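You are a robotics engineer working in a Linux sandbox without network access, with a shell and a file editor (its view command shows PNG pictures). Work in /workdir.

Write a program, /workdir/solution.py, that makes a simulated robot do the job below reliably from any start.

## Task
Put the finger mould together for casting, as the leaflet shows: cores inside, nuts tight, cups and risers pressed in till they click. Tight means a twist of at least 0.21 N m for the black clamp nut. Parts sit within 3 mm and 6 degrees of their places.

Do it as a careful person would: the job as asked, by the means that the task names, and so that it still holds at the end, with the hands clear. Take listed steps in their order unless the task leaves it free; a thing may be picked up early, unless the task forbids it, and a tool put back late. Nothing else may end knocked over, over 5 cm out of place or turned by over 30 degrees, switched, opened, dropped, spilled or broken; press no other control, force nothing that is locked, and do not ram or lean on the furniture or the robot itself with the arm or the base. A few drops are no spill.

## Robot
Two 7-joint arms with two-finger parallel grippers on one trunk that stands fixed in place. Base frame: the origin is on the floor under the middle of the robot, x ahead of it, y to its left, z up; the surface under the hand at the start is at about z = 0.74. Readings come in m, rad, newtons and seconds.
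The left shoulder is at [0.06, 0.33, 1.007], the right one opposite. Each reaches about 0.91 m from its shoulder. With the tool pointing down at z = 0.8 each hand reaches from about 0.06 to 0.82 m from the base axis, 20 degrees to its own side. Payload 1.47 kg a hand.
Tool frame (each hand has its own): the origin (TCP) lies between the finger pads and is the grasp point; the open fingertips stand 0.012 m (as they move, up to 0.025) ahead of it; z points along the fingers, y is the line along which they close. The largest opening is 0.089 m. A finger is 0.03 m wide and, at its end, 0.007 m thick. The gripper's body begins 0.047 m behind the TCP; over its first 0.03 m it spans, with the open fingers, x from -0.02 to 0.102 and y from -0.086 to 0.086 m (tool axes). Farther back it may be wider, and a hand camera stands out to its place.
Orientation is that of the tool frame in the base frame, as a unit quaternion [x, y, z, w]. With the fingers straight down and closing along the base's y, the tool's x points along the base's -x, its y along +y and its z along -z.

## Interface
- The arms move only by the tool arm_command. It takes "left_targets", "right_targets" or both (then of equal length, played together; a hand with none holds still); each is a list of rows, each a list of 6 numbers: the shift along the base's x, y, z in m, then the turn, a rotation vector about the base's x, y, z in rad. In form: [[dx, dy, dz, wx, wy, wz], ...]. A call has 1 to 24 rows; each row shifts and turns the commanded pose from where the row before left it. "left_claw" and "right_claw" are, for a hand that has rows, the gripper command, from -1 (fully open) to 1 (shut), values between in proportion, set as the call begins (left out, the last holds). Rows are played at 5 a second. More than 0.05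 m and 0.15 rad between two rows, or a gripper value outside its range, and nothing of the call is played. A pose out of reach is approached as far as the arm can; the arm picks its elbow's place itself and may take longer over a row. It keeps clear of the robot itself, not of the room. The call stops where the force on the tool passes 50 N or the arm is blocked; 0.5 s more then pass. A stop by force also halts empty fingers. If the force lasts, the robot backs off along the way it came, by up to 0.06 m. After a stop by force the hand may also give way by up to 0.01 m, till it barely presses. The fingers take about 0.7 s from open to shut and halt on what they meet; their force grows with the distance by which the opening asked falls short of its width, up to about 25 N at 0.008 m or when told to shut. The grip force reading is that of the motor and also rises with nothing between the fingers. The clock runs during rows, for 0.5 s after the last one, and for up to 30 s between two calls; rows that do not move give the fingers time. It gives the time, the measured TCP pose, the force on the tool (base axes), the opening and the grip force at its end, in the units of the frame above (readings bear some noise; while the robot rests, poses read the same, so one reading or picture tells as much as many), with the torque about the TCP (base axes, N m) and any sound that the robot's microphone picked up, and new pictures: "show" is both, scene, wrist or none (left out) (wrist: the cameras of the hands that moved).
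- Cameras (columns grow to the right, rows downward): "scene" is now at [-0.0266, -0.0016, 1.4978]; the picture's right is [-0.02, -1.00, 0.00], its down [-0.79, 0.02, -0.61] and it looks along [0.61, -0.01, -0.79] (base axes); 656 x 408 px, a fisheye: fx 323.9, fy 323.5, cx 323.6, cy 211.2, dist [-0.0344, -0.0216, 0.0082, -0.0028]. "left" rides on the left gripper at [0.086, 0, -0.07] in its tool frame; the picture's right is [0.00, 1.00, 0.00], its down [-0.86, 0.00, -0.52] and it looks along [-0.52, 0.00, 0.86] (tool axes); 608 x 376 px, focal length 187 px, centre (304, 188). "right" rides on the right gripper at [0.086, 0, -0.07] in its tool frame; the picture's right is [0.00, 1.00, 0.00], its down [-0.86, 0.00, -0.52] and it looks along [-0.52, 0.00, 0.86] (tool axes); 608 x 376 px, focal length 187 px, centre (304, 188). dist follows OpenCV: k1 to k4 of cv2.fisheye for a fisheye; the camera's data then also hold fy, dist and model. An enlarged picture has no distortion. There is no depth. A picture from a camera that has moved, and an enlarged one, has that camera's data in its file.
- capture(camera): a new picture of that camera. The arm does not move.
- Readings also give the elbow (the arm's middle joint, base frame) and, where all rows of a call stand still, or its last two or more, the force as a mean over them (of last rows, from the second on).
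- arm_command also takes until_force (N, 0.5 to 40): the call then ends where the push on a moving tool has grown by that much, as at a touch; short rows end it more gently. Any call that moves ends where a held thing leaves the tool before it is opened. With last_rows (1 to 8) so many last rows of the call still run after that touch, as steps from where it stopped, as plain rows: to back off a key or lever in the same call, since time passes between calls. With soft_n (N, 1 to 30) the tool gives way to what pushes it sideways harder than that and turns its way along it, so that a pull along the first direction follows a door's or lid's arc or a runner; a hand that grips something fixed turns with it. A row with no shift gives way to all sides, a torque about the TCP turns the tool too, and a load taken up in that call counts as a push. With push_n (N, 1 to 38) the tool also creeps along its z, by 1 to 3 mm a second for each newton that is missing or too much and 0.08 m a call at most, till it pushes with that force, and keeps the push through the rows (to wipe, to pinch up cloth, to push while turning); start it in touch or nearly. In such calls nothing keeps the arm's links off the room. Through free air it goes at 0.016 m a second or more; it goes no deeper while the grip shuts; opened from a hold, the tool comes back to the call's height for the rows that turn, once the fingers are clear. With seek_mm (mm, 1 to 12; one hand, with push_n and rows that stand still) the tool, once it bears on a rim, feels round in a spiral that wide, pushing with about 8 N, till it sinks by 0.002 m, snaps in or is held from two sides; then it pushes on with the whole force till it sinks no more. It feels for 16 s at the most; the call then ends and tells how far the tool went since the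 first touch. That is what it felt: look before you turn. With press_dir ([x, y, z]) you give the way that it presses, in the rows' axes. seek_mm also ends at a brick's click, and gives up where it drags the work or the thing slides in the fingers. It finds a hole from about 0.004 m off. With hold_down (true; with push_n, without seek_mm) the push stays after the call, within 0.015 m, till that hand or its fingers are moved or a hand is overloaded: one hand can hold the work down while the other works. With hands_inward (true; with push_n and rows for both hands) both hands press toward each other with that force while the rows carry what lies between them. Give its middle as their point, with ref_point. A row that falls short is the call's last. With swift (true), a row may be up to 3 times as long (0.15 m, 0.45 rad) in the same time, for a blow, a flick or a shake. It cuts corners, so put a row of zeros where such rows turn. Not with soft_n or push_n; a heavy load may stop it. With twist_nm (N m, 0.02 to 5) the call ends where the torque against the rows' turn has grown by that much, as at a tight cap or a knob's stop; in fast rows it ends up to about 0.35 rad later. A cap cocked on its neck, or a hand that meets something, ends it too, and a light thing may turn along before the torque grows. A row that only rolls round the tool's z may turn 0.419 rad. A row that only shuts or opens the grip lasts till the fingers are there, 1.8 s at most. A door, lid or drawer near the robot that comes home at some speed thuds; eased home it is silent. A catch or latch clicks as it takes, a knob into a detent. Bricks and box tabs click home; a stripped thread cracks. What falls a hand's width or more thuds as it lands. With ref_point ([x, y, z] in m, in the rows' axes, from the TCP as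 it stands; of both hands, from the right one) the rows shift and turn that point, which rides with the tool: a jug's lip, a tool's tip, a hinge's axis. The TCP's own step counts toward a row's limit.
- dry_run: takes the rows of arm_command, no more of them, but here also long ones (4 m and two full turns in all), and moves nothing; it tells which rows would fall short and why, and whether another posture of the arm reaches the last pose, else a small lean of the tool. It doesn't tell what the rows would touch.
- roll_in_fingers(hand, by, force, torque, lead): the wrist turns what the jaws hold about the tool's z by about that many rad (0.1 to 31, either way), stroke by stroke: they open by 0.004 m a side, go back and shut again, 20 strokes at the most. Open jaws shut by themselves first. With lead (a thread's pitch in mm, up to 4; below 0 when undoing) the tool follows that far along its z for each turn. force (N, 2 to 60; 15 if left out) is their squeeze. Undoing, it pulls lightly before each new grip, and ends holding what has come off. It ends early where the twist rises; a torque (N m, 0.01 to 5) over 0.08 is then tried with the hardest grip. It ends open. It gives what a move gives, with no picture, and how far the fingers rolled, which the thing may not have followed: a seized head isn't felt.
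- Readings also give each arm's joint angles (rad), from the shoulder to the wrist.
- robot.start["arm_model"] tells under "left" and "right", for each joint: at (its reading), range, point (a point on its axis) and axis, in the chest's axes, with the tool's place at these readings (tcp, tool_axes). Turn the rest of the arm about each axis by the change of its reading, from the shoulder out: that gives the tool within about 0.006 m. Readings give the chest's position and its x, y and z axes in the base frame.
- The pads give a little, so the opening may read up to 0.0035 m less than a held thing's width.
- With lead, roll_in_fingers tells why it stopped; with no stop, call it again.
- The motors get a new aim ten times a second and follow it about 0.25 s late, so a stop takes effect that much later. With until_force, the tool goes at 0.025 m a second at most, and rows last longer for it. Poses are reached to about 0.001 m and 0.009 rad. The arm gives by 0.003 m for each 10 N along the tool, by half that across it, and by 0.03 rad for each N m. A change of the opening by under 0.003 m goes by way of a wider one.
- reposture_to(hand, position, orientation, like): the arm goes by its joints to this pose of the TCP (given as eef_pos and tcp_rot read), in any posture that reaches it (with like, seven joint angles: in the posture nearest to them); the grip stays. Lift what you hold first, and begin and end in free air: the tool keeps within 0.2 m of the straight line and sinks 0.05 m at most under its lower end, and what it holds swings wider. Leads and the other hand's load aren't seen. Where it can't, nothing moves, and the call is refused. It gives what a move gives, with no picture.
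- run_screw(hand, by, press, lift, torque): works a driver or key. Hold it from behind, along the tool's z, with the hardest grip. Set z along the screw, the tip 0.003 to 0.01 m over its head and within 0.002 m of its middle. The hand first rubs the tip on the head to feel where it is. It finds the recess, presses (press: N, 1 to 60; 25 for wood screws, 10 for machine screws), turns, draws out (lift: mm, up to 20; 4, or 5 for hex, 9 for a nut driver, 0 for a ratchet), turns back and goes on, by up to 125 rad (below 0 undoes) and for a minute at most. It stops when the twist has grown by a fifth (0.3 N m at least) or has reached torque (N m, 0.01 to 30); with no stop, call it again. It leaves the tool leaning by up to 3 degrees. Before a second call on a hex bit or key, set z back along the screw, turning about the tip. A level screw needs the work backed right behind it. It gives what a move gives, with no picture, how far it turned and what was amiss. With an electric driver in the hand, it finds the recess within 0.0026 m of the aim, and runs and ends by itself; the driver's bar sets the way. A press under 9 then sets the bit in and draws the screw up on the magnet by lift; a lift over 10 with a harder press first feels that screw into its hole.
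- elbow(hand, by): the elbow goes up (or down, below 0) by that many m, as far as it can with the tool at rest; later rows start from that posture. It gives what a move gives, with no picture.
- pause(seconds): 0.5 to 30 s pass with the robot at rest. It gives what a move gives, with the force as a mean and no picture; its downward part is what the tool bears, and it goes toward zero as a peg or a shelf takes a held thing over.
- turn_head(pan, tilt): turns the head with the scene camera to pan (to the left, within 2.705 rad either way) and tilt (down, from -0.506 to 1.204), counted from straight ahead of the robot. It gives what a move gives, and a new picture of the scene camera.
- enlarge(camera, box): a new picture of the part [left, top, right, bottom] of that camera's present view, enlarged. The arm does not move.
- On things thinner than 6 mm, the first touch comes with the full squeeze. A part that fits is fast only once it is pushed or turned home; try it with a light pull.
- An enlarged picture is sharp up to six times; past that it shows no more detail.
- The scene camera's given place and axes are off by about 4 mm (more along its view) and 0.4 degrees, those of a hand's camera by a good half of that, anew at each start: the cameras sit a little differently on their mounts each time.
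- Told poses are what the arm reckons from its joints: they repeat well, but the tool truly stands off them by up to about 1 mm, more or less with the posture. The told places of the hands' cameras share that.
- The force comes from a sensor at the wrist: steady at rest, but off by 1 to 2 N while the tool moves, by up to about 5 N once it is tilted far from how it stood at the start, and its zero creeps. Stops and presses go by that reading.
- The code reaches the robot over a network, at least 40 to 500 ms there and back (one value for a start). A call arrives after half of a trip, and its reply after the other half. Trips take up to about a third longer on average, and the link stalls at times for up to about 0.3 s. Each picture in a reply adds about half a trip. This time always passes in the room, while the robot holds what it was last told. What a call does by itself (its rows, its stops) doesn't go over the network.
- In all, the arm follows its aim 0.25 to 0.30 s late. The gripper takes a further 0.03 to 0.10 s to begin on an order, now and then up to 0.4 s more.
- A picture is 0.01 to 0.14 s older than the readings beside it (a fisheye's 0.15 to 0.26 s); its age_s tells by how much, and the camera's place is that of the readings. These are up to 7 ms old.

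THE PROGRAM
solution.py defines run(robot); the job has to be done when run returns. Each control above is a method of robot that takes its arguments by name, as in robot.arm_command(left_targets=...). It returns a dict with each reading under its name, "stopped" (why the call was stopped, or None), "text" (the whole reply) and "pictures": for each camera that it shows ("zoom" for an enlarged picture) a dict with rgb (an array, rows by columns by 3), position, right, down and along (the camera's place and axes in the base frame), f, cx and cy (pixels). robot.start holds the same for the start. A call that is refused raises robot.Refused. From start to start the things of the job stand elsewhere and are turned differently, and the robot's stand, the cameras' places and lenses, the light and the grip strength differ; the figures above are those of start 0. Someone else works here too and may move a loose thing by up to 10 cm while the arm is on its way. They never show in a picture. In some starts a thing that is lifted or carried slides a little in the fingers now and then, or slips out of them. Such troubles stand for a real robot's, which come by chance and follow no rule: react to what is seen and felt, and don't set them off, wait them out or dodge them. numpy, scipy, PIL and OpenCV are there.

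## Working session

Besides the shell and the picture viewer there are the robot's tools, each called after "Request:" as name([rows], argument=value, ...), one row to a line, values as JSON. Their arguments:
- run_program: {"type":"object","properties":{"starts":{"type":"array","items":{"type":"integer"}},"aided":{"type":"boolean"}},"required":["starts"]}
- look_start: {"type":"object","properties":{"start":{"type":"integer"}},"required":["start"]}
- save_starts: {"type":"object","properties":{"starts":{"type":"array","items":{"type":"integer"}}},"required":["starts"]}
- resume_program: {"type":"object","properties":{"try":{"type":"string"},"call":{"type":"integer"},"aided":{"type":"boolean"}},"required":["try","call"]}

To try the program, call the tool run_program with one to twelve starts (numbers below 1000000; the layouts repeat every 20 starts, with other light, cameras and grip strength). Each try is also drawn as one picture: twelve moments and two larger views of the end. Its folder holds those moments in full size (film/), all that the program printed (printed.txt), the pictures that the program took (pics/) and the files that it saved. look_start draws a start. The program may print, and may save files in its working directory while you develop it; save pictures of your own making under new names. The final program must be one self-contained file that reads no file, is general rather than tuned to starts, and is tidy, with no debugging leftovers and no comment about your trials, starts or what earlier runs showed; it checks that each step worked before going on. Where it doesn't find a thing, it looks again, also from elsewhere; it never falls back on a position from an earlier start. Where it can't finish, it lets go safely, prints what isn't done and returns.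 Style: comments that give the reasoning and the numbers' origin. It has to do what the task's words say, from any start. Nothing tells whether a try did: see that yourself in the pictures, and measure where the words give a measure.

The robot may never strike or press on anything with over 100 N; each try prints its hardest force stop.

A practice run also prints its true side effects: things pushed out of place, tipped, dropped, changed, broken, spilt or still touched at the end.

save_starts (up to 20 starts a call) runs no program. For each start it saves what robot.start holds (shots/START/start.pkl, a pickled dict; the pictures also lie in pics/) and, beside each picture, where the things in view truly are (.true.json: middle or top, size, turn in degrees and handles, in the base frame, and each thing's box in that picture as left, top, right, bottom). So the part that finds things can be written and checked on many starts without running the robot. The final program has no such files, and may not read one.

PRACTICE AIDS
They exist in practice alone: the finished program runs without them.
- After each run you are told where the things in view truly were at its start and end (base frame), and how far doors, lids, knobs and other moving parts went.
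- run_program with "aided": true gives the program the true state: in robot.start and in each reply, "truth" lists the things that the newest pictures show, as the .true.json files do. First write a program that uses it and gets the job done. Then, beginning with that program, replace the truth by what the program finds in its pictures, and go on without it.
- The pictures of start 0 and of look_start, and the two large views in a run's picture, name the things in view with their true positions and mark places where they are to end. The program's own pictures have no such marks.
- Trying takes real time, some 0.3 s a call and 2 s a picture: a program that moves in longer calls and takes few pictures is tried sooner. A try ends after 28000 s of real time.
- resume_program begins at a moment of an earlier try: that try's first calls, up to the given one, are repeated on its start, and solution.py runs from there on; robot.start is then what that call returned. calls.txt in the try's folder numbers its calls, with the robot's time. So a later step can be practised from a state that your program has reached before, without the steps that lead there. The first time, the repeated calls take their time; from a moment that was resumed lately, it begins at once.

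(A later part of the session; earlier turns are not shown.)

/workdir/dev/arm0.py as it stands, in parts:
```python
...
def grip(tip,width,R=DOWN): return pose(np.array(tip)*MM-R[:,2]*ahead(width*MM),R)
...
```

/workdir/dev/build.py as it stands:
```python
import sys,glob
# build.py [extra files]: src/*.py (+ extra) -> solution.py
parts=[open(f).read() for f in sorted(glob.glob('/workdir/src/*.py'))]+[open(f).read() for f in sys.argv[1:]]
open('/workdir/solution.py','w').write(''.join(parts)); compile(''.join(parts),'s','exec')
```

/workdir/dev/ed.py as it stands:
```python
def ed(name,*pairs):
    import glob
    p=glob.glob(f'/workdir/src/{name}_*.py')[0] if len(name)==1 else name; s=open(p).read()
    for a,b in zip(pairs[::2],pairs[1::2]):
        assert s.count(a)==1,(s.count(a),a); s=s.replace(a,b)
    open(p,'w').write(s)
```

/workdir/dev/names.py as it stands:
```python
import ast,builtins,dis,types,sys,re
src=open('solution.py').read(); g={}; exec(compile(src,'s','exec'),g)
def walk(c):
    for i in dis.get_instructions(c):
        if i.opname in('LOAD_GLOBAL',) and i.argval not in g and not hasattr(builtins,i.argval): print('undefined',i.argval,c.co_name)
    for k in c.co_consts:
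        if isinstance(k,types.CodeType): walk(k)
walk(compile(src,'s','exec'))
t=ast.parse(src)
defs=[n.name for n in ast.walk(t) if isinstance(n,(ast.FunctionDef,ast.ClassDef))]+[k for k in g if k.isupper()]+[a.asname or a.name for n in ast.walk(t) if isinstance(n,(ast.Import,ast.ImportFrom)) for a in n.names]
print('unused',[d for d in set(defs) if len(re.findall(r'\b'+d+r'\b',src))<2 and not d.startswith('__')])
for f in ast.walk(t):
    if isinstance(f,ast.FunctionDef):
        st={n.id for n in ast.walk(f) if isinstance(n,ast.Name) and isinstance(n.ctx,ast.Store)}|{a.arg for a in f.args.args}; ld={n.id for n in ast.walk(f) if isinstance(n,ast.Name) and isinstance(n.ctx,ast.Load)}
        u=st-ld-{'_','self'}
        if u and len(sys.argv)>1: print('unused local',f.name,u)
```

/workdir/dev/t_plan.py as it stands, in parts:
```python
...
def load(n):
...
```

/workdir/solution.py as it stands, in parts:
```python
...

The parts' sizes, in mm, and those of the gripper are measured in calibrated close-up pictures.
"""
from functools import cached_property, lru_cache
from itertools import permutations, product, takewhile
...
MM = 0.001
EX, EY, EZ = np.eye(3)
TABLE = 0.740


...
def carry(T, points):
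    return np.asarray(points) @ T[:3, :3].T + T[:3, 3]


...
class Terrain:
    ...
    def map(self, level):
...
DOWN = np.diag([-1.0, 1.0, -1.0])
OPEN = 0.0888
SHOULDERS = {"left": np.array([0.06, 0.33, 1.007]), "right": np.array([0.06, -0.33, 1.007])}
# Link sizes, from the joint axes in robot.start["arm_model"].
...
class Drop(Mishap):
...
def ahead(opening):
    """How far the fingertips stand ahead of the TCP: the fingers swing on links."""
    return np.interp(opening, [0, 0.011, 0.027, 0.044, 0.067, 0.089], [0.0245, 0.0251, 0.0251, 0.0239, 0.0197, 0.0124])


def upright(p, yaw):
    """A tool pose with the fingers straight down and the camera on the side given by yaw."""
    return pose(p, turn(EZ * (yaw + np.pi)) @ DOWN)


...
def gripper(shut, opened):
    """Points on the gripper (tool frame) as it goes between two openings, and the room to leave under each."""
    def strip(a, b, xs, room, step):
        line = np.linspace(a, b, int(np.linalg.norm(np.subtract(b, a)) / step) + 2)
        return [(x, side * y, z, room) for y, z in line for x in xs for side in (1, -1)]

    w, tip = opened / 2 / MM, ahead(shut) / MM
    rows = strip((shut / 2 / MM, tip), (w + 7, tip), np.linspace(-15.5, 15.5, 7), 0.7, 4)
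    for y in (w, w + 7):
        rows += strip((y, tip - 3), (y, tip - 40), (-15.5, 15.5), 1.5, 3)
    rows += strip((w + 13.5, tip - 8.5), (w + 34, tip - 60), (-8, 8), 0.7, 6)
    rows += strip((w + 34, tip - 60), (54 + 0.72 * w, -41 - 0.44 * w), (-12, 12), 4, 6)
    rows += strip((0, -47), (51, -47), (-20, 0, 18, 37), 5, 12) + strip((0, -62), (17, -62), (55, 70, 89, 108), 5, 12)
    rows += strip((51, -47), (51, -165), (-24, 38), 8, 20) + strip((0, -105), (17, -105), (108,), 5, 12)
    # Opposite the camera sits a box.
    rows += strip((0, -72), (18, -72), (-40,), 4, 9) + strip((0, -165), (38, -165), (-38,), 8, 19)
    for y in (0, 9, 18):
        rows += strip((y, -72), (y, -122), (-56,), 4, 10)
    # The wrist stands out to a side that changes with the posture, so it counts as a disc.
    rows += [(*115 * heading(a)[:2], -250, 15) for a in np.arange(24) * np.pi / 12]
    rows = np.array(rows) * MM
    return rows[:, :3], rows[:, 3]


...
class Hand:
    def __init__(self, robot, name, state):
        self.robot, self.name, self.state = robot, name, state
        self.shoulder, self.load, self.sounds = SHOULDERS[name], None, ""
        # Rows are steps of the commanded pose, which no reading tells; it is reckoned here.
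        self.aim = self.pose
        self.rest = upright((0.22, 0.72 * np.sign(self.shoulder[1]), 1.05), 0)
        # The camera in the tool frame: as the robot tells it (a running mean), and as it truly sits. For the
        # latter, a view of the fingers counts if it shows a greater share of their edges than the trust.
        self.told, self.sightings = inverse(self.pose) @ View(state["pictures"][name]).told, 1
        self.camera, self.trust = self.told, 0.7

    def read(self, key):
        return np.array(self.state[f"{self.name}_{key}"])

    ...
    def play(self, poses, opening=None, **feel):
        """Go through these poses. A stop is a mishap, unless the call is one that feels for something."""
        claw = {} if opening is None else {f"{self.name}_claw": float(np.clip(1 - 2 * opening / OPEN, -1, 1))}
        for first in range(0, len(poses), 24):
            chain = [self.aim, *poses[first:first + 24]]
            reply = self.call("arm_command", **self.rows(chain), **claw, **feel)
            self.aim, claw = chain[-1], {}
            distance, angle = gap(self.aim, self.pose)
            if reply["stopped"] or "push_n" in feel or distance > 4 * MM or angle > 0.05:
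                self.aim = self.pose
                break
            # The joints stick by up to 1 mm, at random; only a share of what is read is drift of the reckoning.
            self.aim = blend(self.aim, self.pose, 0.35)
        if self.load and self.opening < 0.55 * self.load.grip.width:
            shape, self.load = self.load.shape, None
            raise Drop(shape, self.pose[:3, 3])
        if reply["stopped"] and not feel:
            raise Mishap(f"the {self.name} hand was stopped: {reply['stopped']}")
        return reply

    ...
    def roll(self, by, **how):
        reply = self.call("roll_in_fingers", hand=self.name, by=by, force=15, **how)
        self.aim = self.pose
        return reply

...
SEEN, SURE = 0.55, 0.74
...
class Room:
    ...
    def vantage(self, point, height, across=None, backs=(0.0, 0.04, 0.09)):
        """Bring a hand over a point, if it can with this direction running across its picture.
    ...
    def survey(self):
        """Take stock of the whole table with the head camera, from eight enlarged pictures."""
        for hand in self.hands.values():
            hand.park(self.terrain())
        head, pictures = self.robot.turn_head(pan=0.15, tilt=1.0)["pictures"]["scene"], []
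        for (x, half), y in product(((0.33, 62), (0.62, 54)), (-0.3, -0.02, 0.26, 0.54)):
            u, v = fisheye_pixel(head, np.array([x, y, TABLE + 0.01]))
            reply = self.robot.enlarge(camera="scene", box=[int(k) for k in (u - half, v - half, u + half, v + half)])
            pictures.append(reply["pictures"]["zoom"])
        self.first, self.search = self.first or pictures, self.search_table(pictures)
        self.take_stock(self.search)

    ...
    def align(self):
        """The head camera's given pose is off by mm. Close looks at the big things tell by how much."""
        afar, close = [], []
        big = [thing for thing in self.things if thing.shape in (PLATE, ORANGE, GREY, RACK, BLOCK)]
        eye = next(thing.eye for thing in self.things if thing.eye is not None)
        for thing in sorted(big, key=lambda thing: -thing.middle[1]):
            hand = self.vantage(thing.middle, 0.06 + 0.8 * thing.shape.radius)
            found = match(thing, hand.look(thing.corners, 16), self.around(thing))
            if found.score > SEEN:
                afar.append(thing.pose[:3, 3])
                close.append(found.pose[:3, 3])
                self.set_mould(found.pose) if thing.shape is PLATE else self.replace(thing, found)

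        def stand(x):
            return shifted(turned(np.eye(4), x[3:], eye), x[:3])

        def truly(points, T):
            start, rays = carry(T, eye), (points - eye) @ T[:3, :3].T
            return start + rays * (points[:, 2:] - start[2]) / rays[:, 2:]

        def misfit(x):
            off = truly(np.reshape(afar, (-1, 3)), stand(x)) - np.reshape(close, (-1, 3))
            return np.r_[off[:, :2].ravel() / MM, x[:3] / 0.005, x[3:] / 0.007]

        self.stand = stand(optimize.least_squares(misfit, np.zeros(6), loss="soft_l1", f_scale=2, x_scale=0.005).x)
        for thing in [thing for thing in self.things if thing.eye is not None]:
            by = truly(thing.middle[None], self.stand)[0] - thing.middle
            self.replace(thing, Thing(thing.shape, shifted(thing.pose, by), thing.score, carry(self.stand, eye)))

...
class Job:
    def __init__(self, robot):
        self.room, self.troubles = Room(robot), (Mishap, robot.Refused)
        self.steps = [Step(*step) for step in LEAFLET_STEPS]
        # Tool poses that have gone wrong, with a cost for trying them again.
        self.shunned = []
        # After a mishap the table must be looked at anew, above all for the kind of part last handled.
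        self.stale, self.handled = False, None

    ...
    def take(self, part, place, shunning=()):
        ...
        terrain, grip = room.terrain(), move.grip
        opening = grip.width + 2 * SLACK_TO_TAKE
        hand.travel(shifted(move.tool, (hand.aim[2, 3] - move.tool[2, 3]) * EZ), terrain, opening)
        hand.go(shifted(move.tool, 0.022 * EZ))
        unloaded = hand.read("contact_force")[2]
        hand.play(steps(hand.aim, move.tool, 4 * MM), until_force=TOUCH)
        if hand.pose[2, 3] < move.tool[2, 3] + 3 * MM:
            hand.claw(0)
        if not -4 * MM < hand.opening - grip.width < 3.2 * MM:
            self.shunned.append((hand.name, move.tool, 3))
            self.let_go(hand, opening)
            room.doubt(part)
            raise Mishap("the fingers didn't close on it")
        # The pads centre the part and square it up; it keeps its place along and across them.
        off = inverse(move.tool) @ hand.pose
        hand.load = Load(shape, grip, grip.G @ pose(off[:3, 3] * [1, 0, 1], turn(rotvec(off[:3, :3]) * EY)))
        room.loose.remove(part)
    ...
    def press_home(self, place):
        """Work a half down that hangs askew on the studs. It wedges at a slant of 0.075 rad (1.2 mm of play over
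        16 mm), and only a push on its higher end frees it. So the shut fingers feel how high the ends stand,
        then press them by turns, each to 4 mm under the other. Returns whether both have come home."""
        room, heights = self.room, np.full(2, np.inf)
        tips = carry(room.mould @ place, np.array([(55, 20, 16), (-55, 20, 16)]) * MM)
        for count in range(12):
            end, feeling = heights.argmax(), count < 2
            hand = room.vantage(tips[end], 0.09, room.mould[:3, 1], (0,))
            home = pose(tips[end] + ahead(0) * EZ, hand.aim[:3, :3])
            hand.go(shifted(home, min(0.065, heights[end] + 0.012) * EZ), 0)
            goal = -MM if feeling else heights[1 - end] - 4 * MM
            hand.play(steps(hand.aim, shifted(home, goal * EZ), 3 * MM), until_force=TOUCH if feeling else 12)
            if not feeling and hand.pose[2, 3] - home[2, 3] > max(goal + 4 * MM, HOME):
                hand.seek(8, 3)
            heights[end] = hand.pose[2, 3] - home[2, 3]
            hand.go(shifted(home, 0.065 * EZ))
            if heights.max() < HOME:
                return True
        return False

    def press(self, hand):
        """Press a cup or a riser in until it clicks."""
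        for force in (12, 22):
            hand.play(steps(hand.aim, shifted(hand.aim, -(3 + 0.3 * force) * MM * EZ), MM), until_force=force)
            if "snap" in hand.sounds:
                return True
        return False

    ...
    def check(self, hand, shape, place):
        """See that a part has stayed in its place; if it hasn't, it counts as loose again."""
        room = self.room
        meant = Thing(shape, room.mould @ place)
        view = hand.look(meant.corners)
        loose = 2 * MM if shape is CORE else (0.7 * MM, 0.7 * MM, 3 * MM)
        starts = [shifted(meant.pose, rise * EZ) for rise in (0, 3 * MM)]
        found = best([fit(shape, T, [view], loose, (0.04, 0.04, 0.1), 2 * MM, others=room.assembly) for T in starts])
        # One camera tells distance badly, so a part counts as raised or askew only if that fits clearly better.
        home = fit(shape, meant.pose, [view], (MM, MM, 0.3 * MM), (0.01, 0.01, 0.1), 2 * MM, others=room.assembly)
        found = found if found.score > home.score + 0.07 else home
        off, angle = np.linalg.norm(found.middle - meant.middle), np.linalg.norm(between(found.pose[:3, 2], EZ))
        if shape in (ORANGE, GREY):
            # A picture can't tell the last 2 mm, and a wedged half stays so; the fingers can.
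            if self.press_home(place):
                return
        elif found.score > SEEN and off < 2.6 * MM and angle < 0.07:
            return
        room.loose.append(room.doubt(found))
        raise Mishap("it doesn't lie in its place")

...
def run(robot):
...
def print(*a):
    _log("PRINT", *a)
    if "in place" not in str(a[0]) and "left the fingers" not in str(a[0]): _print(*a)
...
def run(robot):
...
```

```bash
cd /workdir; for s in 61 69 72 75; do echo == $s; grep -c "PRINT" runs/030_start$s/log.txt; grep "PRINT" runs/030_start$s/log.txt | grep -v "in place" | cut -c1-140; grep "roll_in_fingers\|tightened" runs/030_start$s/log.txt | cut -c1-230; grep "press " runs/030_start$s/log.txt | awk '{printf "%s ", $4}'; echo; grep -c snap runs/030_start$s/log.txt; done; grep -n -B14 -A22 "isn't where it seemed" runs/030_start72/log.txt | cut -c1-180
```

```text
== 61
18
  1185 c525 PRINT the mould is together
   699 c313      . roll_in_fingers the twist at the wrist rose to the torque asked for heard None
   699 c313   tightened True 824.7
   889 c334      . roll_in_fingers the twist at the wrist rose to the torque asked for heard None
   889 c334   tightened True 826.0999999999999
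True True True True True True 
7
== 69
18
  1099 c464 PRINT the mould is together
   696 c310      . roll_in_fingers the twist at the wrist rose to the torque asked for heard None
   696 c310   tightened True 824.0
   878 c333      . roll_in_fingers the twist at the wrist rose to the torque asked for heard None
   878 c333   tightened True 823.6999999999999
True True True True True True 
6
== 72
20
   118 c63  PRINT orange half: it isn't where it seemed to be
  1169 c472 PRINT riser: the riser has left the fingers
  1410 c597 PRINT the mould is together
   796 c346      . roll_in_fingers the twist at the wrist rose to the torque asked for heard None
   796 c346   tightened True 827.0999999999999
   981 c367      . roll_in_fingers the twist at the wrist rose to the torque asked for heard None
   981 c367   tightened True 826.5
True True True True True True 
7
== 75
18
  1016 c454 PRINT the mould is together
   648 c304      . roll_in_fingers the twist at the wrist rose to the torque asked for heard None
   648 c304   tightened True 824.6
   836 c327      . roll_in_fingers the twist at the wrist rose to the torque asked for heard None
   836 c327   tightened True 822.6999999999999
True True True True True True 
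6
10-    71 c33  ADVANCE orange half
11-    78 c39   roll [7.4, 4.39, 5.84, 4.57]
12-    78 c39   seen core 0.89 [364.7  33.1 744.8] yaw 4.9 z [-0.014, 0.018, 1.0] moved [-0.6   0.28 -0.69] 
13-    88 c46   roll [7.18, 3.72, 5.59, 4.86]
14-    88 c46   seen core 0.85 [ 357.4 -184.8  764.1] yaw -90.1 z [0.004, -0.019, 1.0] moved [ 1.26 -0.37 -2.48] 
15-    95 c52   roll [7.37, 3.63, 5.81, 5.36]
16-    95 c52   seen core 0.87 [ 358.1 -129.6  763.9] yaw -90.1 z [0.004, -0.008, 1.0] moved [ 1.6  -0.01 -2.72] 
17-   110 c56   match clamp plate 0.92 [475.3 105.2 739.2] yaw -90.0 z [0.001, -0.001, 1.0] moved [ 2.13 -0.76 -0.83] 
18-   110 c56   TAKE orange half [317.3 358.2 739.6] yaw -90.4 z [0.001, 0.001, 1.0]
19-   114 c60     match orange half 0.36 [335.2 367.6 739.4] yaw -91.3 z [0.001, 0.001, 1.0] moved [17.88  9.38 -0.11] 
20-   114 c60    sight orange half 0.47
21-   118 c63     match orange half 0.21 [306.8 340.8 739.7] yaw -91.8 z [0.001, 0.001, 1.0] moved [-10.52 -17.35   0.17] 
22-   118 c63    sight orange half 0.46
23-   118 c63    seen orange half 0.46 [318.7 365.  810.7] yaw -91.6 z [0.012, 0.009, 1.0] moved [ 1.47  6.89 71.11] 
24:   118 c63  PRINT orange half: it isn't where it seemed to be
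25-   118 c63  ADVANCE orange half
26-   131 c74   stock cpu 23 rack:0.91 dowel block:0.91 clutter:1.00 clutter:1.00 clutter:1.00 leaflet:1.00 clamp plate:1.00 orange half:0.90 grey half:0.93 riser:0.79 nut:0.79 nut
27-   131 c74   HUNT orange half
28-   159 c77     match orange half 0.96 [292.4 341.6 739.6] yaw -91.5 z [0.002, 0.002, 1.0] moved [ 0.69 -0.56 -0.39] 
29-   159 c77    seen orange half 0.96 [292.5 341.6 740. ] yaw -91.5 z [0.0, -0.0, 1.0] moved [ 0.83 -0.55  0.  ] 
30-   171 c81   match clamp plate 0.93 [475.  104.5 739.2] yaw -89.9 z [0.002, -0.001, 1.0] moved [-0.27 -0.69 -0.77] 
31-   171 c81   TAKE orange half [292.5 341.6 740. ] yaw -91.5 z [0.0, -0.0, 1.0]
32-   175 c85     match orange half 0.95 [293.2 341.1 739.5] yaw -91.7 z [0.001, -0.0, 1.0] moved [ 0.7  -0.5  -0.49] 
33-   175 c85    seen orange half 0.95 [293.3 341.1 740. ] yaw -91.7 z [0.0, 0.0, 1.0] moved [ 0.7  -0.49  0.  ] 
34-   184 c92   took right F [-0.5  0.1 -1.8] grip 0 open 0.0381 cpu 0.2
35-   184 c92   PUT IN cost 0.1 tool [475.1  19.5 776.3] yaw 90.1 z [0.0, 0.0, -1.0]
36-   187 c94    match clamp plate 0.95 [474.3 104.5 739.7] yaw -90.1 z [0.001, 0.002, 1.0] moved [-0.67  0.02 -0.29] 
37-   190 c96    in hand 0.87 shift [-0.42  0.06  0.34] turn [ 5.13 -2.25  0.99] open 0.0381 
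38-   199 c99    lower short -0.4 off [ 0.06 -0.27] F [-1.1  0.1  0.6] M [-0.16 -0.03  0.  ] [-0.24  0.02 -0.02]
39-   212 c106      . empty, z 789.5 short [0.24 0.38 0.  ] F [-0.3 -0.2  1.9]
40-   223 c111      . empty, z 789.4 short [ 0.5   0.48 -0.1 ] F [-0.2 -0.1  0.5]
41-   225 c112   press_home True
42-   225 c112   check 0.93 off [ 0.07 -0.07 -0.3 ] z [-0. -0.  1.] 
43-   225 c112  PRINT orange half is in place
44-   225 c112 ADVANCE dowel
45-   234 c123  stock cpu 26 rack:0.91 dowel block:0.91 clutter:1.00 clutter:1.00 clutter:1.00 leaflet:1.00 clamp plate:1.00 orange half:1.00 grey half:0.93 nut:0.80 riser:0.80 nut
46-   234 c123  HUNT orange half
```

View /workdir/runs/030_start72/film.png

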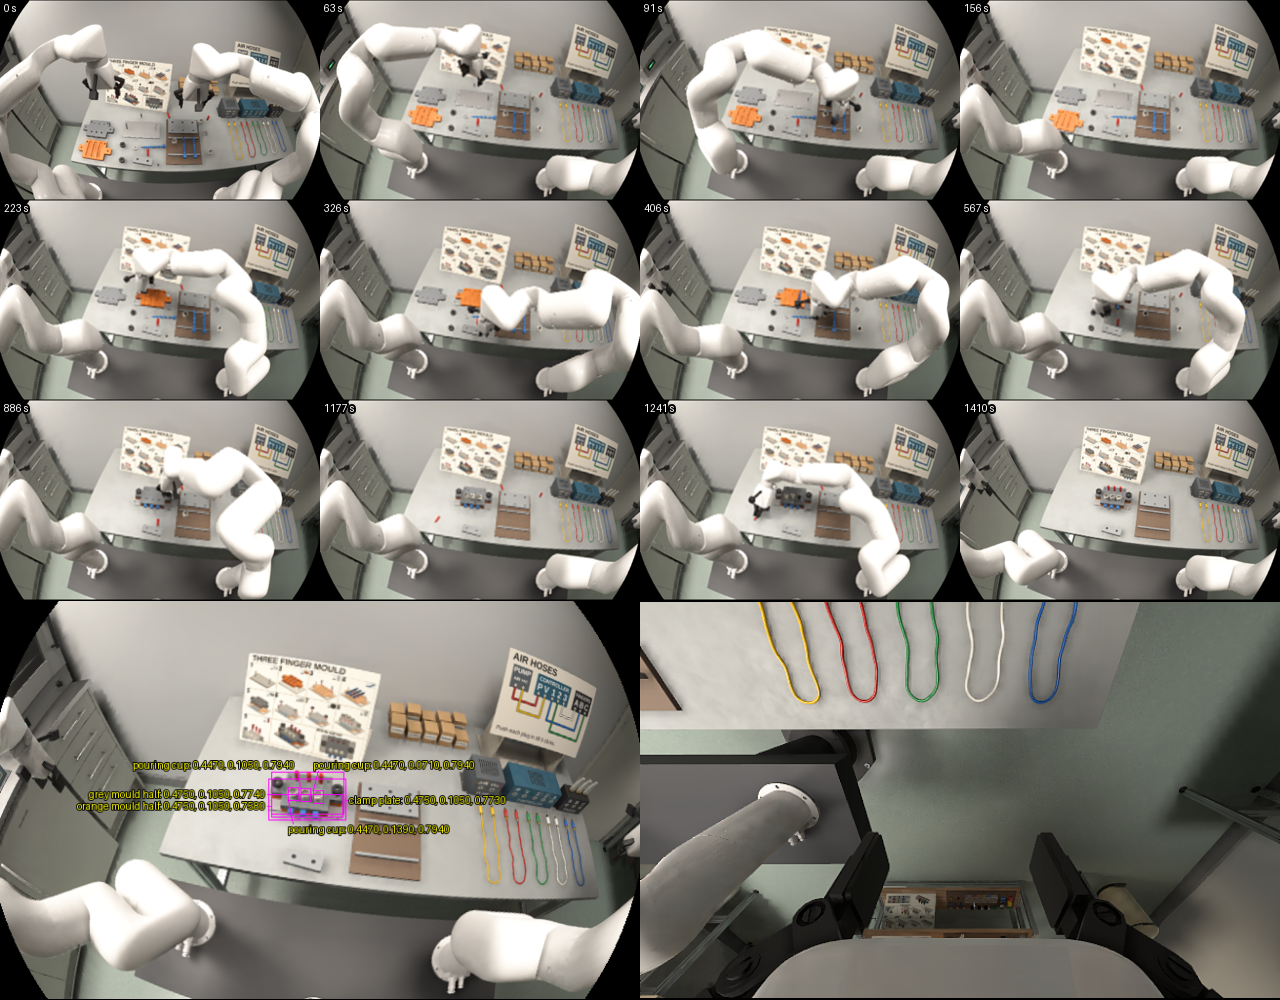

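```bash
cd /workdir; sed -n 1,150p src/b_shapes.py; grep -n -A22 "riser has left" runs/030_start72/log.txt | cut -c1-170; grep -B8 "riser has left" runs/030_start72/log.txt | cut -c1-170
```

```text
# ---------------------------------------------------------------------------
# Solids. Their sizes are given in mm; they were measured in calibrated close
# views of the parts.
# ---------------------------------------------------------------------------

class Prism:
    """A convex outline (anticlockwise) drawn out along one axis; its edges may be rounded."""

    def __init__(self, outline, span, axis=2, rounding=0.0, corner=0.0):
        order = np.roll(np.arange(3), 2 - axis)
        lift = lambda u, v, w: np.array([u, v, w])[np.argsort(order)] * MM
        low = np.array([lift(u, v, span[0]) for u, v in outline])
        high = np.array([lift(u, v, span[1]) for u, v in outline])
        along = np.eye(3)[axis]
        sides = unit(np.cross(np.roll(low, -1, 0) - low, along))
        self.normals = np.vstack([sides, along, -along])
        self.offsets = np.r_[np.sum(sides * low, 1), span[1] * MM, -span[0] * MM]
        self.corners = np.vstack([low, high])
        self.rounding, self.corner = rounding * MM, corner * MM
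        self.edges = []
        for i in range(len(low)):
            j = (i + 1) % len(low)
            self.edges += [(low[i], low[j], sides[i], -along), (high[i], high[j], sides[i], along)]
            if not corner:
                self.edges.append((low[j], high[j], sides[i], sides[j]))

    def distance(self, points):
        """Negative inside; outside it is short of the truth near the edges only."""
        return np.max(points @ self.normals.T - self.offsets, -1)

    def roof(self, feet, up):
        """How far along up each line from feet leaves the solid; -1 where it misses."""
        slope = self.normals @ up
        meet = (self.offsets - feet @ self.normals.T) / np.where(np.abs(slope) < 1e-9, 1e-9, slope)
        top = meet[..., slope > -1e-9].min(-1)
        return np.where(top >= meet[..., slope <= -1e-9].max(-1), top, -1)

    def samples(self, step):
        """Rows of edge point, tangent, the two faces' normals and the rounding."""
        rows = []
        for a, b, n1, n2 in self.edges:
            length = np.linalg.norm(b - a) - 2 * max(self.corner, self.rounding)
            count = max(1, round(length / step))
            t = unit(b - a)
            inward = (n1 + n2) * self.rounding / (1 + n1 @ n2)
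            for s in ((np.arange(count) + 0.5) / count - 0.5) * length:
                rows.append(np.r_[(a + b) / 2 + s * t - inward, t, n1, n2, self.rounding])
        return np.array(rows)


def box(x, y, z, **finish):
    return Prism([(x[0], y[0]), (x[1], y[0]), (x[1], y[1]), (x[0], y[1])], z, **finish)


def hexagon_bar(width, flat_width, height, span):
    outline = [(0, -width / 2), (height / 2, -flat_width / 2), (height / 2, flat_width / 2),
               (0, width / 2), (-height / 2, flat_width / 2), (-height / 2, -flat_width / 2)]
    return Prism(outline, span, axis=1)


class Lathe:
    """A round solid: (radius, height) pairs from the bottom up, about an upright axis."""

    def __init__(self, profile, at=(0, 0)):
        self.radii, self.heights = np.array(profile, float).T * MM
        self.at = np.r_[at, 0] * MM
        r = self.radii.max()
        self.corners = self.at + [[x, y, z] for z in self.heights[[0, -1]] for x in (-r, r) for y in (-r, r)]

    def distance(self, points):
        p = points - self.at
        radial = np.hypot(p[..., 0], p[..., 1]) - np.interp(p[..., 2], self.heights, self.radii)
        return np.maximum(radial, np.maximum(self.heights[0] - p[..., 2], p[..., 2] - self.heights[-1]))

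    def roof(self, feet, up):
        levels = (self.corners - feet[0, 0]) @ up
        top = np.full(feet.shape[:2], -1.0)
        for level in np.arange(levels.min(), levels.max() + 0.5 * MM, 0.5 * MM):
            top[self.distance(feet + level * up) < 0.1 * MM] = level
        return top

    def flanks(self, eye, step):
        """Points and tangents of the two lines along which the eye's rays graze each cone."""
        e = eye - self.at
        reach, azimuth = np.hypot(e[0], e[1]), np.arctan2(e[1], e[0])
        rows = []
        for r0, r1, z0, z1 in zip(self.radii, self.radii[1:], self.heights, self.heights[1:]):
            if z1 - z0 < MM:
                continue
            slope = (r1 - r0) / (z1 - z0)
            cosine = (r0 + slope * (e[2] - z0)) / max(reach, 1e-9)
            if abs(cosine) < 1:
                count = max(1, round((z1 - z0) / step))
                s = (np.arange(count)[:, None] + 0.5) / count
                for side in (-1, 1):
                    out = heading(azimuth + side * np.arccos(cosine))
                    run = out * (r1 - r0) + EZ * (z1 - z0)
                    points = self.at + out * r0 + EZ * z0 + s * run
                    rows.append(np.hstack([points, np.tile(unit(run), (count, 1))]))
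        return rows


def ring(x, y, z, radius, step):
    count = max(12, round(2 * np.pi * radius * MM / step))
    a = 2 * np.pi * (np.arange(count) + 0.5) / count
    c, s = np.cos(a), np.sin(a)
    return np.c_[(x + radius * c) * MM, (y + radius * s) * MM, np.full(count, z * MM), -s, c, 0 * a]


class Shape:
    """A union of solids, with sharp rims (x, y, z, radius) that show from above."""

    def __init__(self, name, solids, rims=(), paint=None, step=1.5):
        self.name, self.solids, self.paint, self.step = name, solids, paint, step * MM
        corners = np.vstack([s.corners for s in solids])
        self.low, self.high = corners.min(0), corners.max(0)
        self.middle = (self.low + self.high) / 2
        self.radius = np.linalg.norm(self.high - self.low) / 2
        self.lathes = [s for s in solids if isinstance(s, Lathe)]
        self.rims = np.vstack([ring(*r, min(self.step, 2 * MM)) for r in rims] + [np.empty((0, 6))])
        self.hoops = np.vstack([np.empty((0, 12))] + [self._hoops(s) for s in self.lathes])
        straight = np.vstack([np.empty((0, 13))] + [s.samples(self.step) for s in solids if isinstance(s, Prism)])
        # Where two solids join, an edge of one may lie in or on the other: no edge shows there.
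        tip, n1, n2 = straight[:, :3], straight[:, 6:9], straight[:, 9:12]
        tip = tip + (n1 + n2) * straight[:, 12:] / (1 + np.sum(n1 * n2, 1, keepdims=True))
        free = [self.distance(tip + 0.4 * MM * d) > 0 for d in (n1 - 0.7 * n2, n2 - 0.7 * n1)]
        self.straight = straight[free[0] & free[1]]
        self._fill()

    def _hoops(self, lathe):
        """Rows of point, tangent and both normals for the convex bends of a profile."""
        rz = np.c_[np.r_[0, lathe.radii, 0], np.r_[lathe.heights[0], lathe.heights, lathe.heights[-1]]]
        runs = unit(np.diff(rz, axis=0))
        rows = [np.empty((0, 12))]
        for (r, z), a, b in zip(rz[1:], runs, runs[1:]):
            if a[0] * b[1] - a[1] * b[0] > 0.1:
                hoop = ring(*lathe.at[:2] / MM, z / MM, r / MM, min(self.step, 1.5 * MM))
                out = np.cross(hoop[:, 3:], EZ)
                rows.append(np.hstack([hoop, out * a[1] - EZ * a[0], out * b[1] - EZ * b[0]]))
        return np.vstack(rows)

    def _fill(self):
        """Points on the skin, for clearances, and a few within, where the paint must show."""
        spacing = np.clip(self.radius / 18, 2.5 * MM, 8 * MM)
        skin = []
        for solid in self.solids:
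            low, high = solid.corners.min(0), solid.corners.max(0)
            axes = [np.linspace(a, b, int(np.ceil((b - a) / spacing)) + 1) for a, b in zip(low, high)]
229:  1169 c472 PRINT riser: the riser has left the fingers
230-  1169 c472 ADVANCE riser
231-  1178 c483  stock cpu 7 rack:0.91 dowel block:0.91 clutter:1.00 clutter:1.00 clutter:1.00 leaflet:1.00 clamp plate:1.00 orange half:1.00 dowel:1.00 dowel:1.00 core:1
232-  1178 c483  HUNT riser
233-  1198 c491   anyhow 0.80 cpu 1
234-  1198 c491   seen riser 0.80 [ 556.9 -294.8  740. ] yaw -0.0 z [0.0, 0.0, 1.0] moved [ 0.99 -1.04  0.  ] 
235-  1207 c497   anyhow 0.75 cpu 2
236-  1207 c497   seen riser 0.75 [562.8 -59.3 746.4] yaw -72.1 z [0.951, 0.308, 0.0] moved [ 1.24 -2.26  0.  ] 
237-  1219 c503   anyhow 0.69 cpu 1
238-  1219 c503   seen riser 0.69 [292.  285.4 746.4] yaw 68.5 z [0.931, -0.366, 0.0] moved [ 2.2  -1.45  0.  ] 
239-  1219 c503  TAKE riser [292.  285.4 746.4] yaw 68.5 z [0.931, -0.366, 0.0]
240-  1230 c508   seen riser 0.86 [292.4 286.4 746.4] yaw 68.7 z [0.932, -0.363, 0.0] moved [0.38 1.04 0.  ] 
241-  1241 c516  took right F [ 0.  -0.1 -0.7] grip 7 open 0.0123 cpu 0.3
242-  1241 c516  PUT IN cost 2.4 tool [519.1  86.8 815.9] yaw -59.5 z [-0.346, 0.587, -0.731]
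243-  1249 c519   match grey half 0.81 [475.1 106.7 766.4] yaw -89.8 z [0.001, 0.001, 1.0] moved [1.77 0.24 0.43] 
244-  1249 c520   in hand 0.94 shift [ 3.77  0.44 -2.38] turn [ -1.49 -49.82  -2.78] open 0.0123 
245-  1254 c522      . arm_command stopped in row 12 (right hand): the force on the tool changed by as much as was asked; the commanded pose now lies on the row's line, a
246-  1254 c522   lower short 8.2 off [0.16 0.56] F [-0.6 -0.3  0. ] M [ 0.11 -0.05 -0.11] [ 0.12 -0.02 -0.08]
247-  1262 c523     . arm_command stopped in row 2 (right hand): it sank and bears again, or is held from two sides; the commanded pose is now the measured one heard snap
248-  1262 c523     . right joints allow a turn about the tool's z of: [2.094, -5.061] the right tool went since the first touch: [0.0, -0.0057, -0.0067] heard: snap stop
249-  1264 c524   press True 817.8 [-3.8 -3.7  9.2]
250-  1268 c527   check 0.99 off [-0.53  0.37  0.31] z [0. 0. 1.] 
251-  1268 c527  PRINT riser is in place
  1134 c451  SET DOWN [279.4 303.7 746.4] yaw 86.6 z [0.866, -0.5, 0.0] cost 11.9 tool [301.5 291.  766.2] yaw -30.0 z [-0.0, -0.0, -1.0]
  1139 c454   in hand 0.91 shift [-0.72  0.06  0.04] turn [-0.07 -4.06 -0.89] open 0.0123 
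  1143 c456   lower short -0.8 off [ 0.58 -0.14] F [-1.4 -1.3  3.3] M [-0.06 -0.11 -0.02] [-0.03 -0.11  0.  ]
  1147 c458  TAKE riser [279.4 303.7 746.4] yaw 86.6 z [0.866, -0.5, 0.0]
  1155 c463   seen riser 0.86 [281.5 304.3 746.5] yaw -119.7 z [0.868, -0.496, 0.0] moved [2.15 0.68 0.04] 
  1167 c471  took right F [ 0.  -0.2 -1. ] grip 7 open 0.0121 cpu 0.3
  1167 c471  PUT IN cost 2.4 tool [519.1  86.8 815.9] yaw -59.5 z [-0.346, 0.587, -0.731]
  1169 c472     . arm_command stopped in row 10 (right hand): the held thing left the tool; the commanded pose is now the measured one heard None
  1169 c472 PRINT riser: the riser has left the fingers
```

```bash
cd /workdir; cat > /tmp/e1.py <<'EOF'
exec(open('dev/ed.py').read())
ed('a', '''
The parts' sizes, in mm, and those of the gripper are measured in calibrated close-up pictures.
"""''', '''"""''', "TABLE = 0.740\n", "# The height of the table's top, as the task gives it.\nTABLE = 0.740\n")
ed('b', '''        order = np.roll(np.arange(3), 2 - axis)
        lift = lambda u, v, w: np.array([u, v, w])[np.argsort(order)] * MM
        low = np.array([lift(u, v, span[0]) for u, v in outline])
        high = np.array([lift(u, v, span[1]) for u, v in outline])
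''', '''        order = np.argsort(np.roll(np.arange(3), 2 - axis))
        low, high = (np.array([(u, v, w) for u, v in outline])[:, order] * MM for w in span)
''')
ed('e', '''OPEN = 0.0888
''', '''# The widest opening and the shoulders' places are the task's.
OPEN = 0.0888
''',
'''    """How far the fingertips stand ahead of the TCP: the fingers swing on links."""''',
'''    """How far the fingertips stand ahead of the TCP. The fingers swing on links, so it goes from the task's 12 mm
    to its 25 mm as they close."""''',
'''    """Points on the gripper (tool frame) as it goes between two openings, and the room to leave under each."""''',
'''    """Points on the gripper (tool frame) as it goes between two openings, and the room to leave under each.
    The sizes, in mm, are the task's, refined in pictures; the farther from the tips, the more room is left."""''',
'''        self.rest = upright(''', '''        # Out at its own side, the arm is beside the head camera's view of the parts.
        self.rest = upright(''',
'''        if self.load and self.opening < 0.55 * self.load.grip.width:''', '''        # Fingers that have lost their load shut on; the pads alone give by a third of the thinnest part at most.
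        if self.load and self.opening < 0.55 * self.load.grip.width:''')
ed('g', '''        head, pictures = self.robot.turn_head(''', '''        # The head is turned to the middle of the arms' reach. Each box (half its width, in pixels) takes in 0.3 m of table.
        head, pictures = self.robot.turn_head(''',
'''            hand = self.vantage(thing.middle, 0.06 + 0.8 * thing.shape.radius)
''', '''            try:
                hand = self.vantage(thing.middle, 0.06 + 0.8 * thing.shape.radius)
            except Mishap:
                continue
''',
'''        def misfit(x):
''', '''        def misfit(x):
            # A close look is good to 1 mm; the task puts the camera's error at about 4 mm and 0.007 rad.
''')
ed('h', '''        self.room, self.troubles = Room(robot), (Mishap, robot.Refused)
''', '''        # A picture that shows nothing of what was expected may leave the arithmetic with nothing to work on.
        self.room, self.troubles = Room(robot), (Mishap, robot.Refused, ValueError, IndexError, cv2.error)
''',
'''        if not -4 * MM < hand.opening - grip.width < 3.2 * MM:''', '''        # The pads give by up to 3.5 mm, and a nut is 2.4 mm wider over its corners than over its flats.
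        if not -4 * MM < hand.opening - grip.width < 3.2 * MM:''',
'''        tips = carry(room.mould @ place, np.array([(55, 20, 16), (-55, 20, 16)]) * MM)''', '''        # Both halves are solid at these two spots, and the fingers clear the studs and dowels there.
        tips = carry(room.mould @ place, np.array([(55, 20, 16), (-55, 20, 16)]) * MM)''',
'''        """Press a cup or a riser in until it clicks."""
''', '''        """Press a cup or a riser in until it clicks: lightly, then about as hard as the fingers grip.
        The rows allow for the arm, which gives by 0.3 mm for each newton."""
''',
'''        elif found.score > SEEN and off < 2.6 * MM and angle < 0.07:
            return
''', '''        # The limits lie a little inside the task's 3 mm and 6 degrees.
        elif found.score > SEEN and off < 2.6 * MM and angle < 0.07:
            return
''')
EOF
python3 /tmp/e1.py; python3 dev/build.py; python3 dev/names.py 1; python3 - <<'EOF'
import re
s=open('/workdir/solution.py').read()
print(max(map(len,s.split('\n'))), sum(len(l)>130 for l in s.split('\n')), len(s.split('\n')))
print([l.strip()[:110] for l in s.split('\n') if ('#' in l or '"""' in l) and re.search(r'\b(trial|tries|run[s]? |earlier|debug|start \d|layout)',l)])
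print(re.findall(r'open\(|import .*',s))
EOF
timeout 500 python3 dev/t_find.py 17 18 2>&1 | tail -8 | cut -c1-250; sed -n 1,12p solution.py
```

```text
unused []
unused local outline {'eye'}
145 20 2447
['that the earlier search saw too count for little; those of the orange half\'s cavities, for nothing."""', '"""The share of a thing\'s outline that runs within 1 mm of another thing\'s, and so proves nothing."""']
['import cached_property, lru_cache', 'import permutations, product, takewhile', 'import cv2', 'import numpy as np', 'import ndimage, optimize', 'import Rotation']
17 29s n=24 off [-1.  3. -0.] min {'lea': 1.0, 'rac': 0.87, 'cla': 0.85, 'nut': 0.73, 'cup': 0.55, 'was': 0.77, 'dow': 0.74, 'cor': 0.75} [] [[0.22, -0.58], [0.11, -0.49], [0.31, -0.24]]
18 30s n=24 off [-8. -1. -0.] min {'lea': 1.0, 'rac': 0.81, 'cla': 0.79, 'nut': 0.77, 'cup': 0.68, 'was': 0.63, 'dow': 0.7, 'cor': 0.75} [] [[0.11, -0.51], [0.31, -0.31], [0.31, -0.49]]
"""Put the finger mould together for casting, in the leaflet's order: orange half, dowels, cores, grey half,
washers, nuts, cups, risers.

The head camera takes stock of the table by matching the outlines of measured shapes. Each part is then looked at
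from over its grasp, taken by whichever hand can do it best (if need be it is set down and taken anew), measured in
the fingers, felt into its place and checked there. After a mishap the table is looked at anew.
"""
from functools import cached_property, lru_cache
from itertools import permutations, product, takewhile

import cv2
import numpy as np
```

```bash
cd /workdir; cp solution.py /tmp/before.py; awk 'length>128 {print FILENAME": "$0}' src/*.py | cut -c5-
```

```text
c_vision.py:             return (np.round(points[:, :2].min(0) / MM - spare).astype(int), np.round(points[:, :2].max(0) / MM + spare).astype(int))
d_find.py:     ups = [T[:3, :3] @ (np.sin(tilt) * side + np.cos(tilt) * EZ) for tilt in np.radians(TILTS.get(shape, (0,)) + (180,) * (shape is DOWEL))]
d_find.py:         return Thing(shape, flat(*view.on_plane(view.project(thing.pose[None, :3, 3]), level)[0], yaw_of(thing.pose)), thing.score)
d_find.py:         fits = [fit_freely(shape, found.pose, [self.view]) for found in sorted(fits, key=lambda thing: self.rank(thing, refuted))[:8]]
e_arm.py:         view.blinds = [Thing(FINGER, view.tool @ tip), Thing(FINGER, view.tool @ flat(0, 0, 0, np.pi) @ tip), Thing(PALM, view.tool)]
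e_arm.py:             fits = [fit(jaws, found.pose, [view], 0.004, 0.006, reach, pivot=self.camera[:3, 3], prior=view.tool) for found in fits]
f_plan.py:     CUP: round_grips(26.9, 35, [(0, 15.5, 22, 0), (20, 21, 19, 0.3), (35, 12, 14, 0.5), (68, 9, 14, 1), (68, 9, 2, 2), (135, 12, 13.5, 1)]),
f_plan.py:                                   (90, 5.3, 10, 1), (90, 5.3, -8, 2), (90, 5.3, 26, 2), (137, 5.3, 8, 2)]) + end_grips(42.9, 4.5)}
f_plan.py:                     near = (np.linalg.norm(tools[:, :3, 3] - T[:3, 3], axis=1) < 0.012) & (np.sum(tools[:, :3, :3] * T[:3, :3], (1, 2)) > 2.9)
g_room.py:         found = best([settle(Thing(NUT, found.pose @ flat(0, 0, 0, yaw)), [view], others, 1.5 * MM) for yaw in (0, 0.26, -0.26)])
g_room.py:         cv2.polylines(taken, dashes.round().astype(np.int32), False, 1, 1 + int(2 * MM * view.f / np.linalg.norm(view.eye - thing.middle)))
g_room.py:     centre, half = above.on_plane(above.project(point[None]), TABLE)[0, :2], 0.06 * (above.eye[2] - TABLE) / (above.eye[2] - point[2])
g_room.py:         self.fixtures = self.merged(self.fixtures, fixtures + [leaflet] * bool(leaflet), lambda shape: shape in (RACK, BLOCK, LEAFLET))
g_room.py:             return a.shape is b.shape and np.linalg.norm(a.middle - b.middle) < reach and a.pose[:3, axis] @ b.pose[:3, axis] > 0.98
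g_room.py:             points = [last + (floor(last) + 5 * MM - last[2]) * EZ] + self.search.leftovers(self.search_table(self.first), floor, last)
g_room.py:         return self.confirm(part, match_core(part, views, others) if core else match_anyhow(part.shape, part.middle, views, others, [part]))
g_room.py:         found = match_half(thing, view, others) if thing.shape in (ORANGE, GREY) else exposed(match(thing, view, others), view, others)
g_room.py:         feet = [carry(thing.pose, [(0, -0.2, 0), (0, 0.2, 0)]) if thing.shape is LEAFLET else thing.middle + 0.7 * (thing.corners - thing.middle)
h_job.py:         now, then = (Planner(part.shape, None, Terrain(room.fixtures + room.assembly + more), None, ()).grasps(part.pose)[0].min()
h_job.py:         for side, hand, back, along, facing in product((1, -1), room.hands.values(), (3, 6, 10, 15, 22), (0, 8, -8), (0, np.pi)):
h_job.py:         start, mouth, inside, end = (shifted(T, height * EZ) for height in (entry + 8 * MM, entry + 2 * MM, max(entry - 3 * MM, 0), -beyond))
h_job.py:         hand.play(steps(start, mouth, 2 * MM) + steps(mouth, inside, MM) + steps(inside, end, 3 * MM if entry > 0.01 else MM), until_force=TOUCH)
h_job.py:         stops = [hand.above(shifted(hover(), side * room.mould[:3, 1]), 0, room.terrain()) for side in ((0.16, -0.16) if half else (0,))]
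h_job.py:         hand.travel(min(stops, key=lambda T: Posture(hand.shoulder, hand.drawn_in(T)).strain + 30 * T[2, 3] + 3 * T[0, 3]), room.terrain())
```

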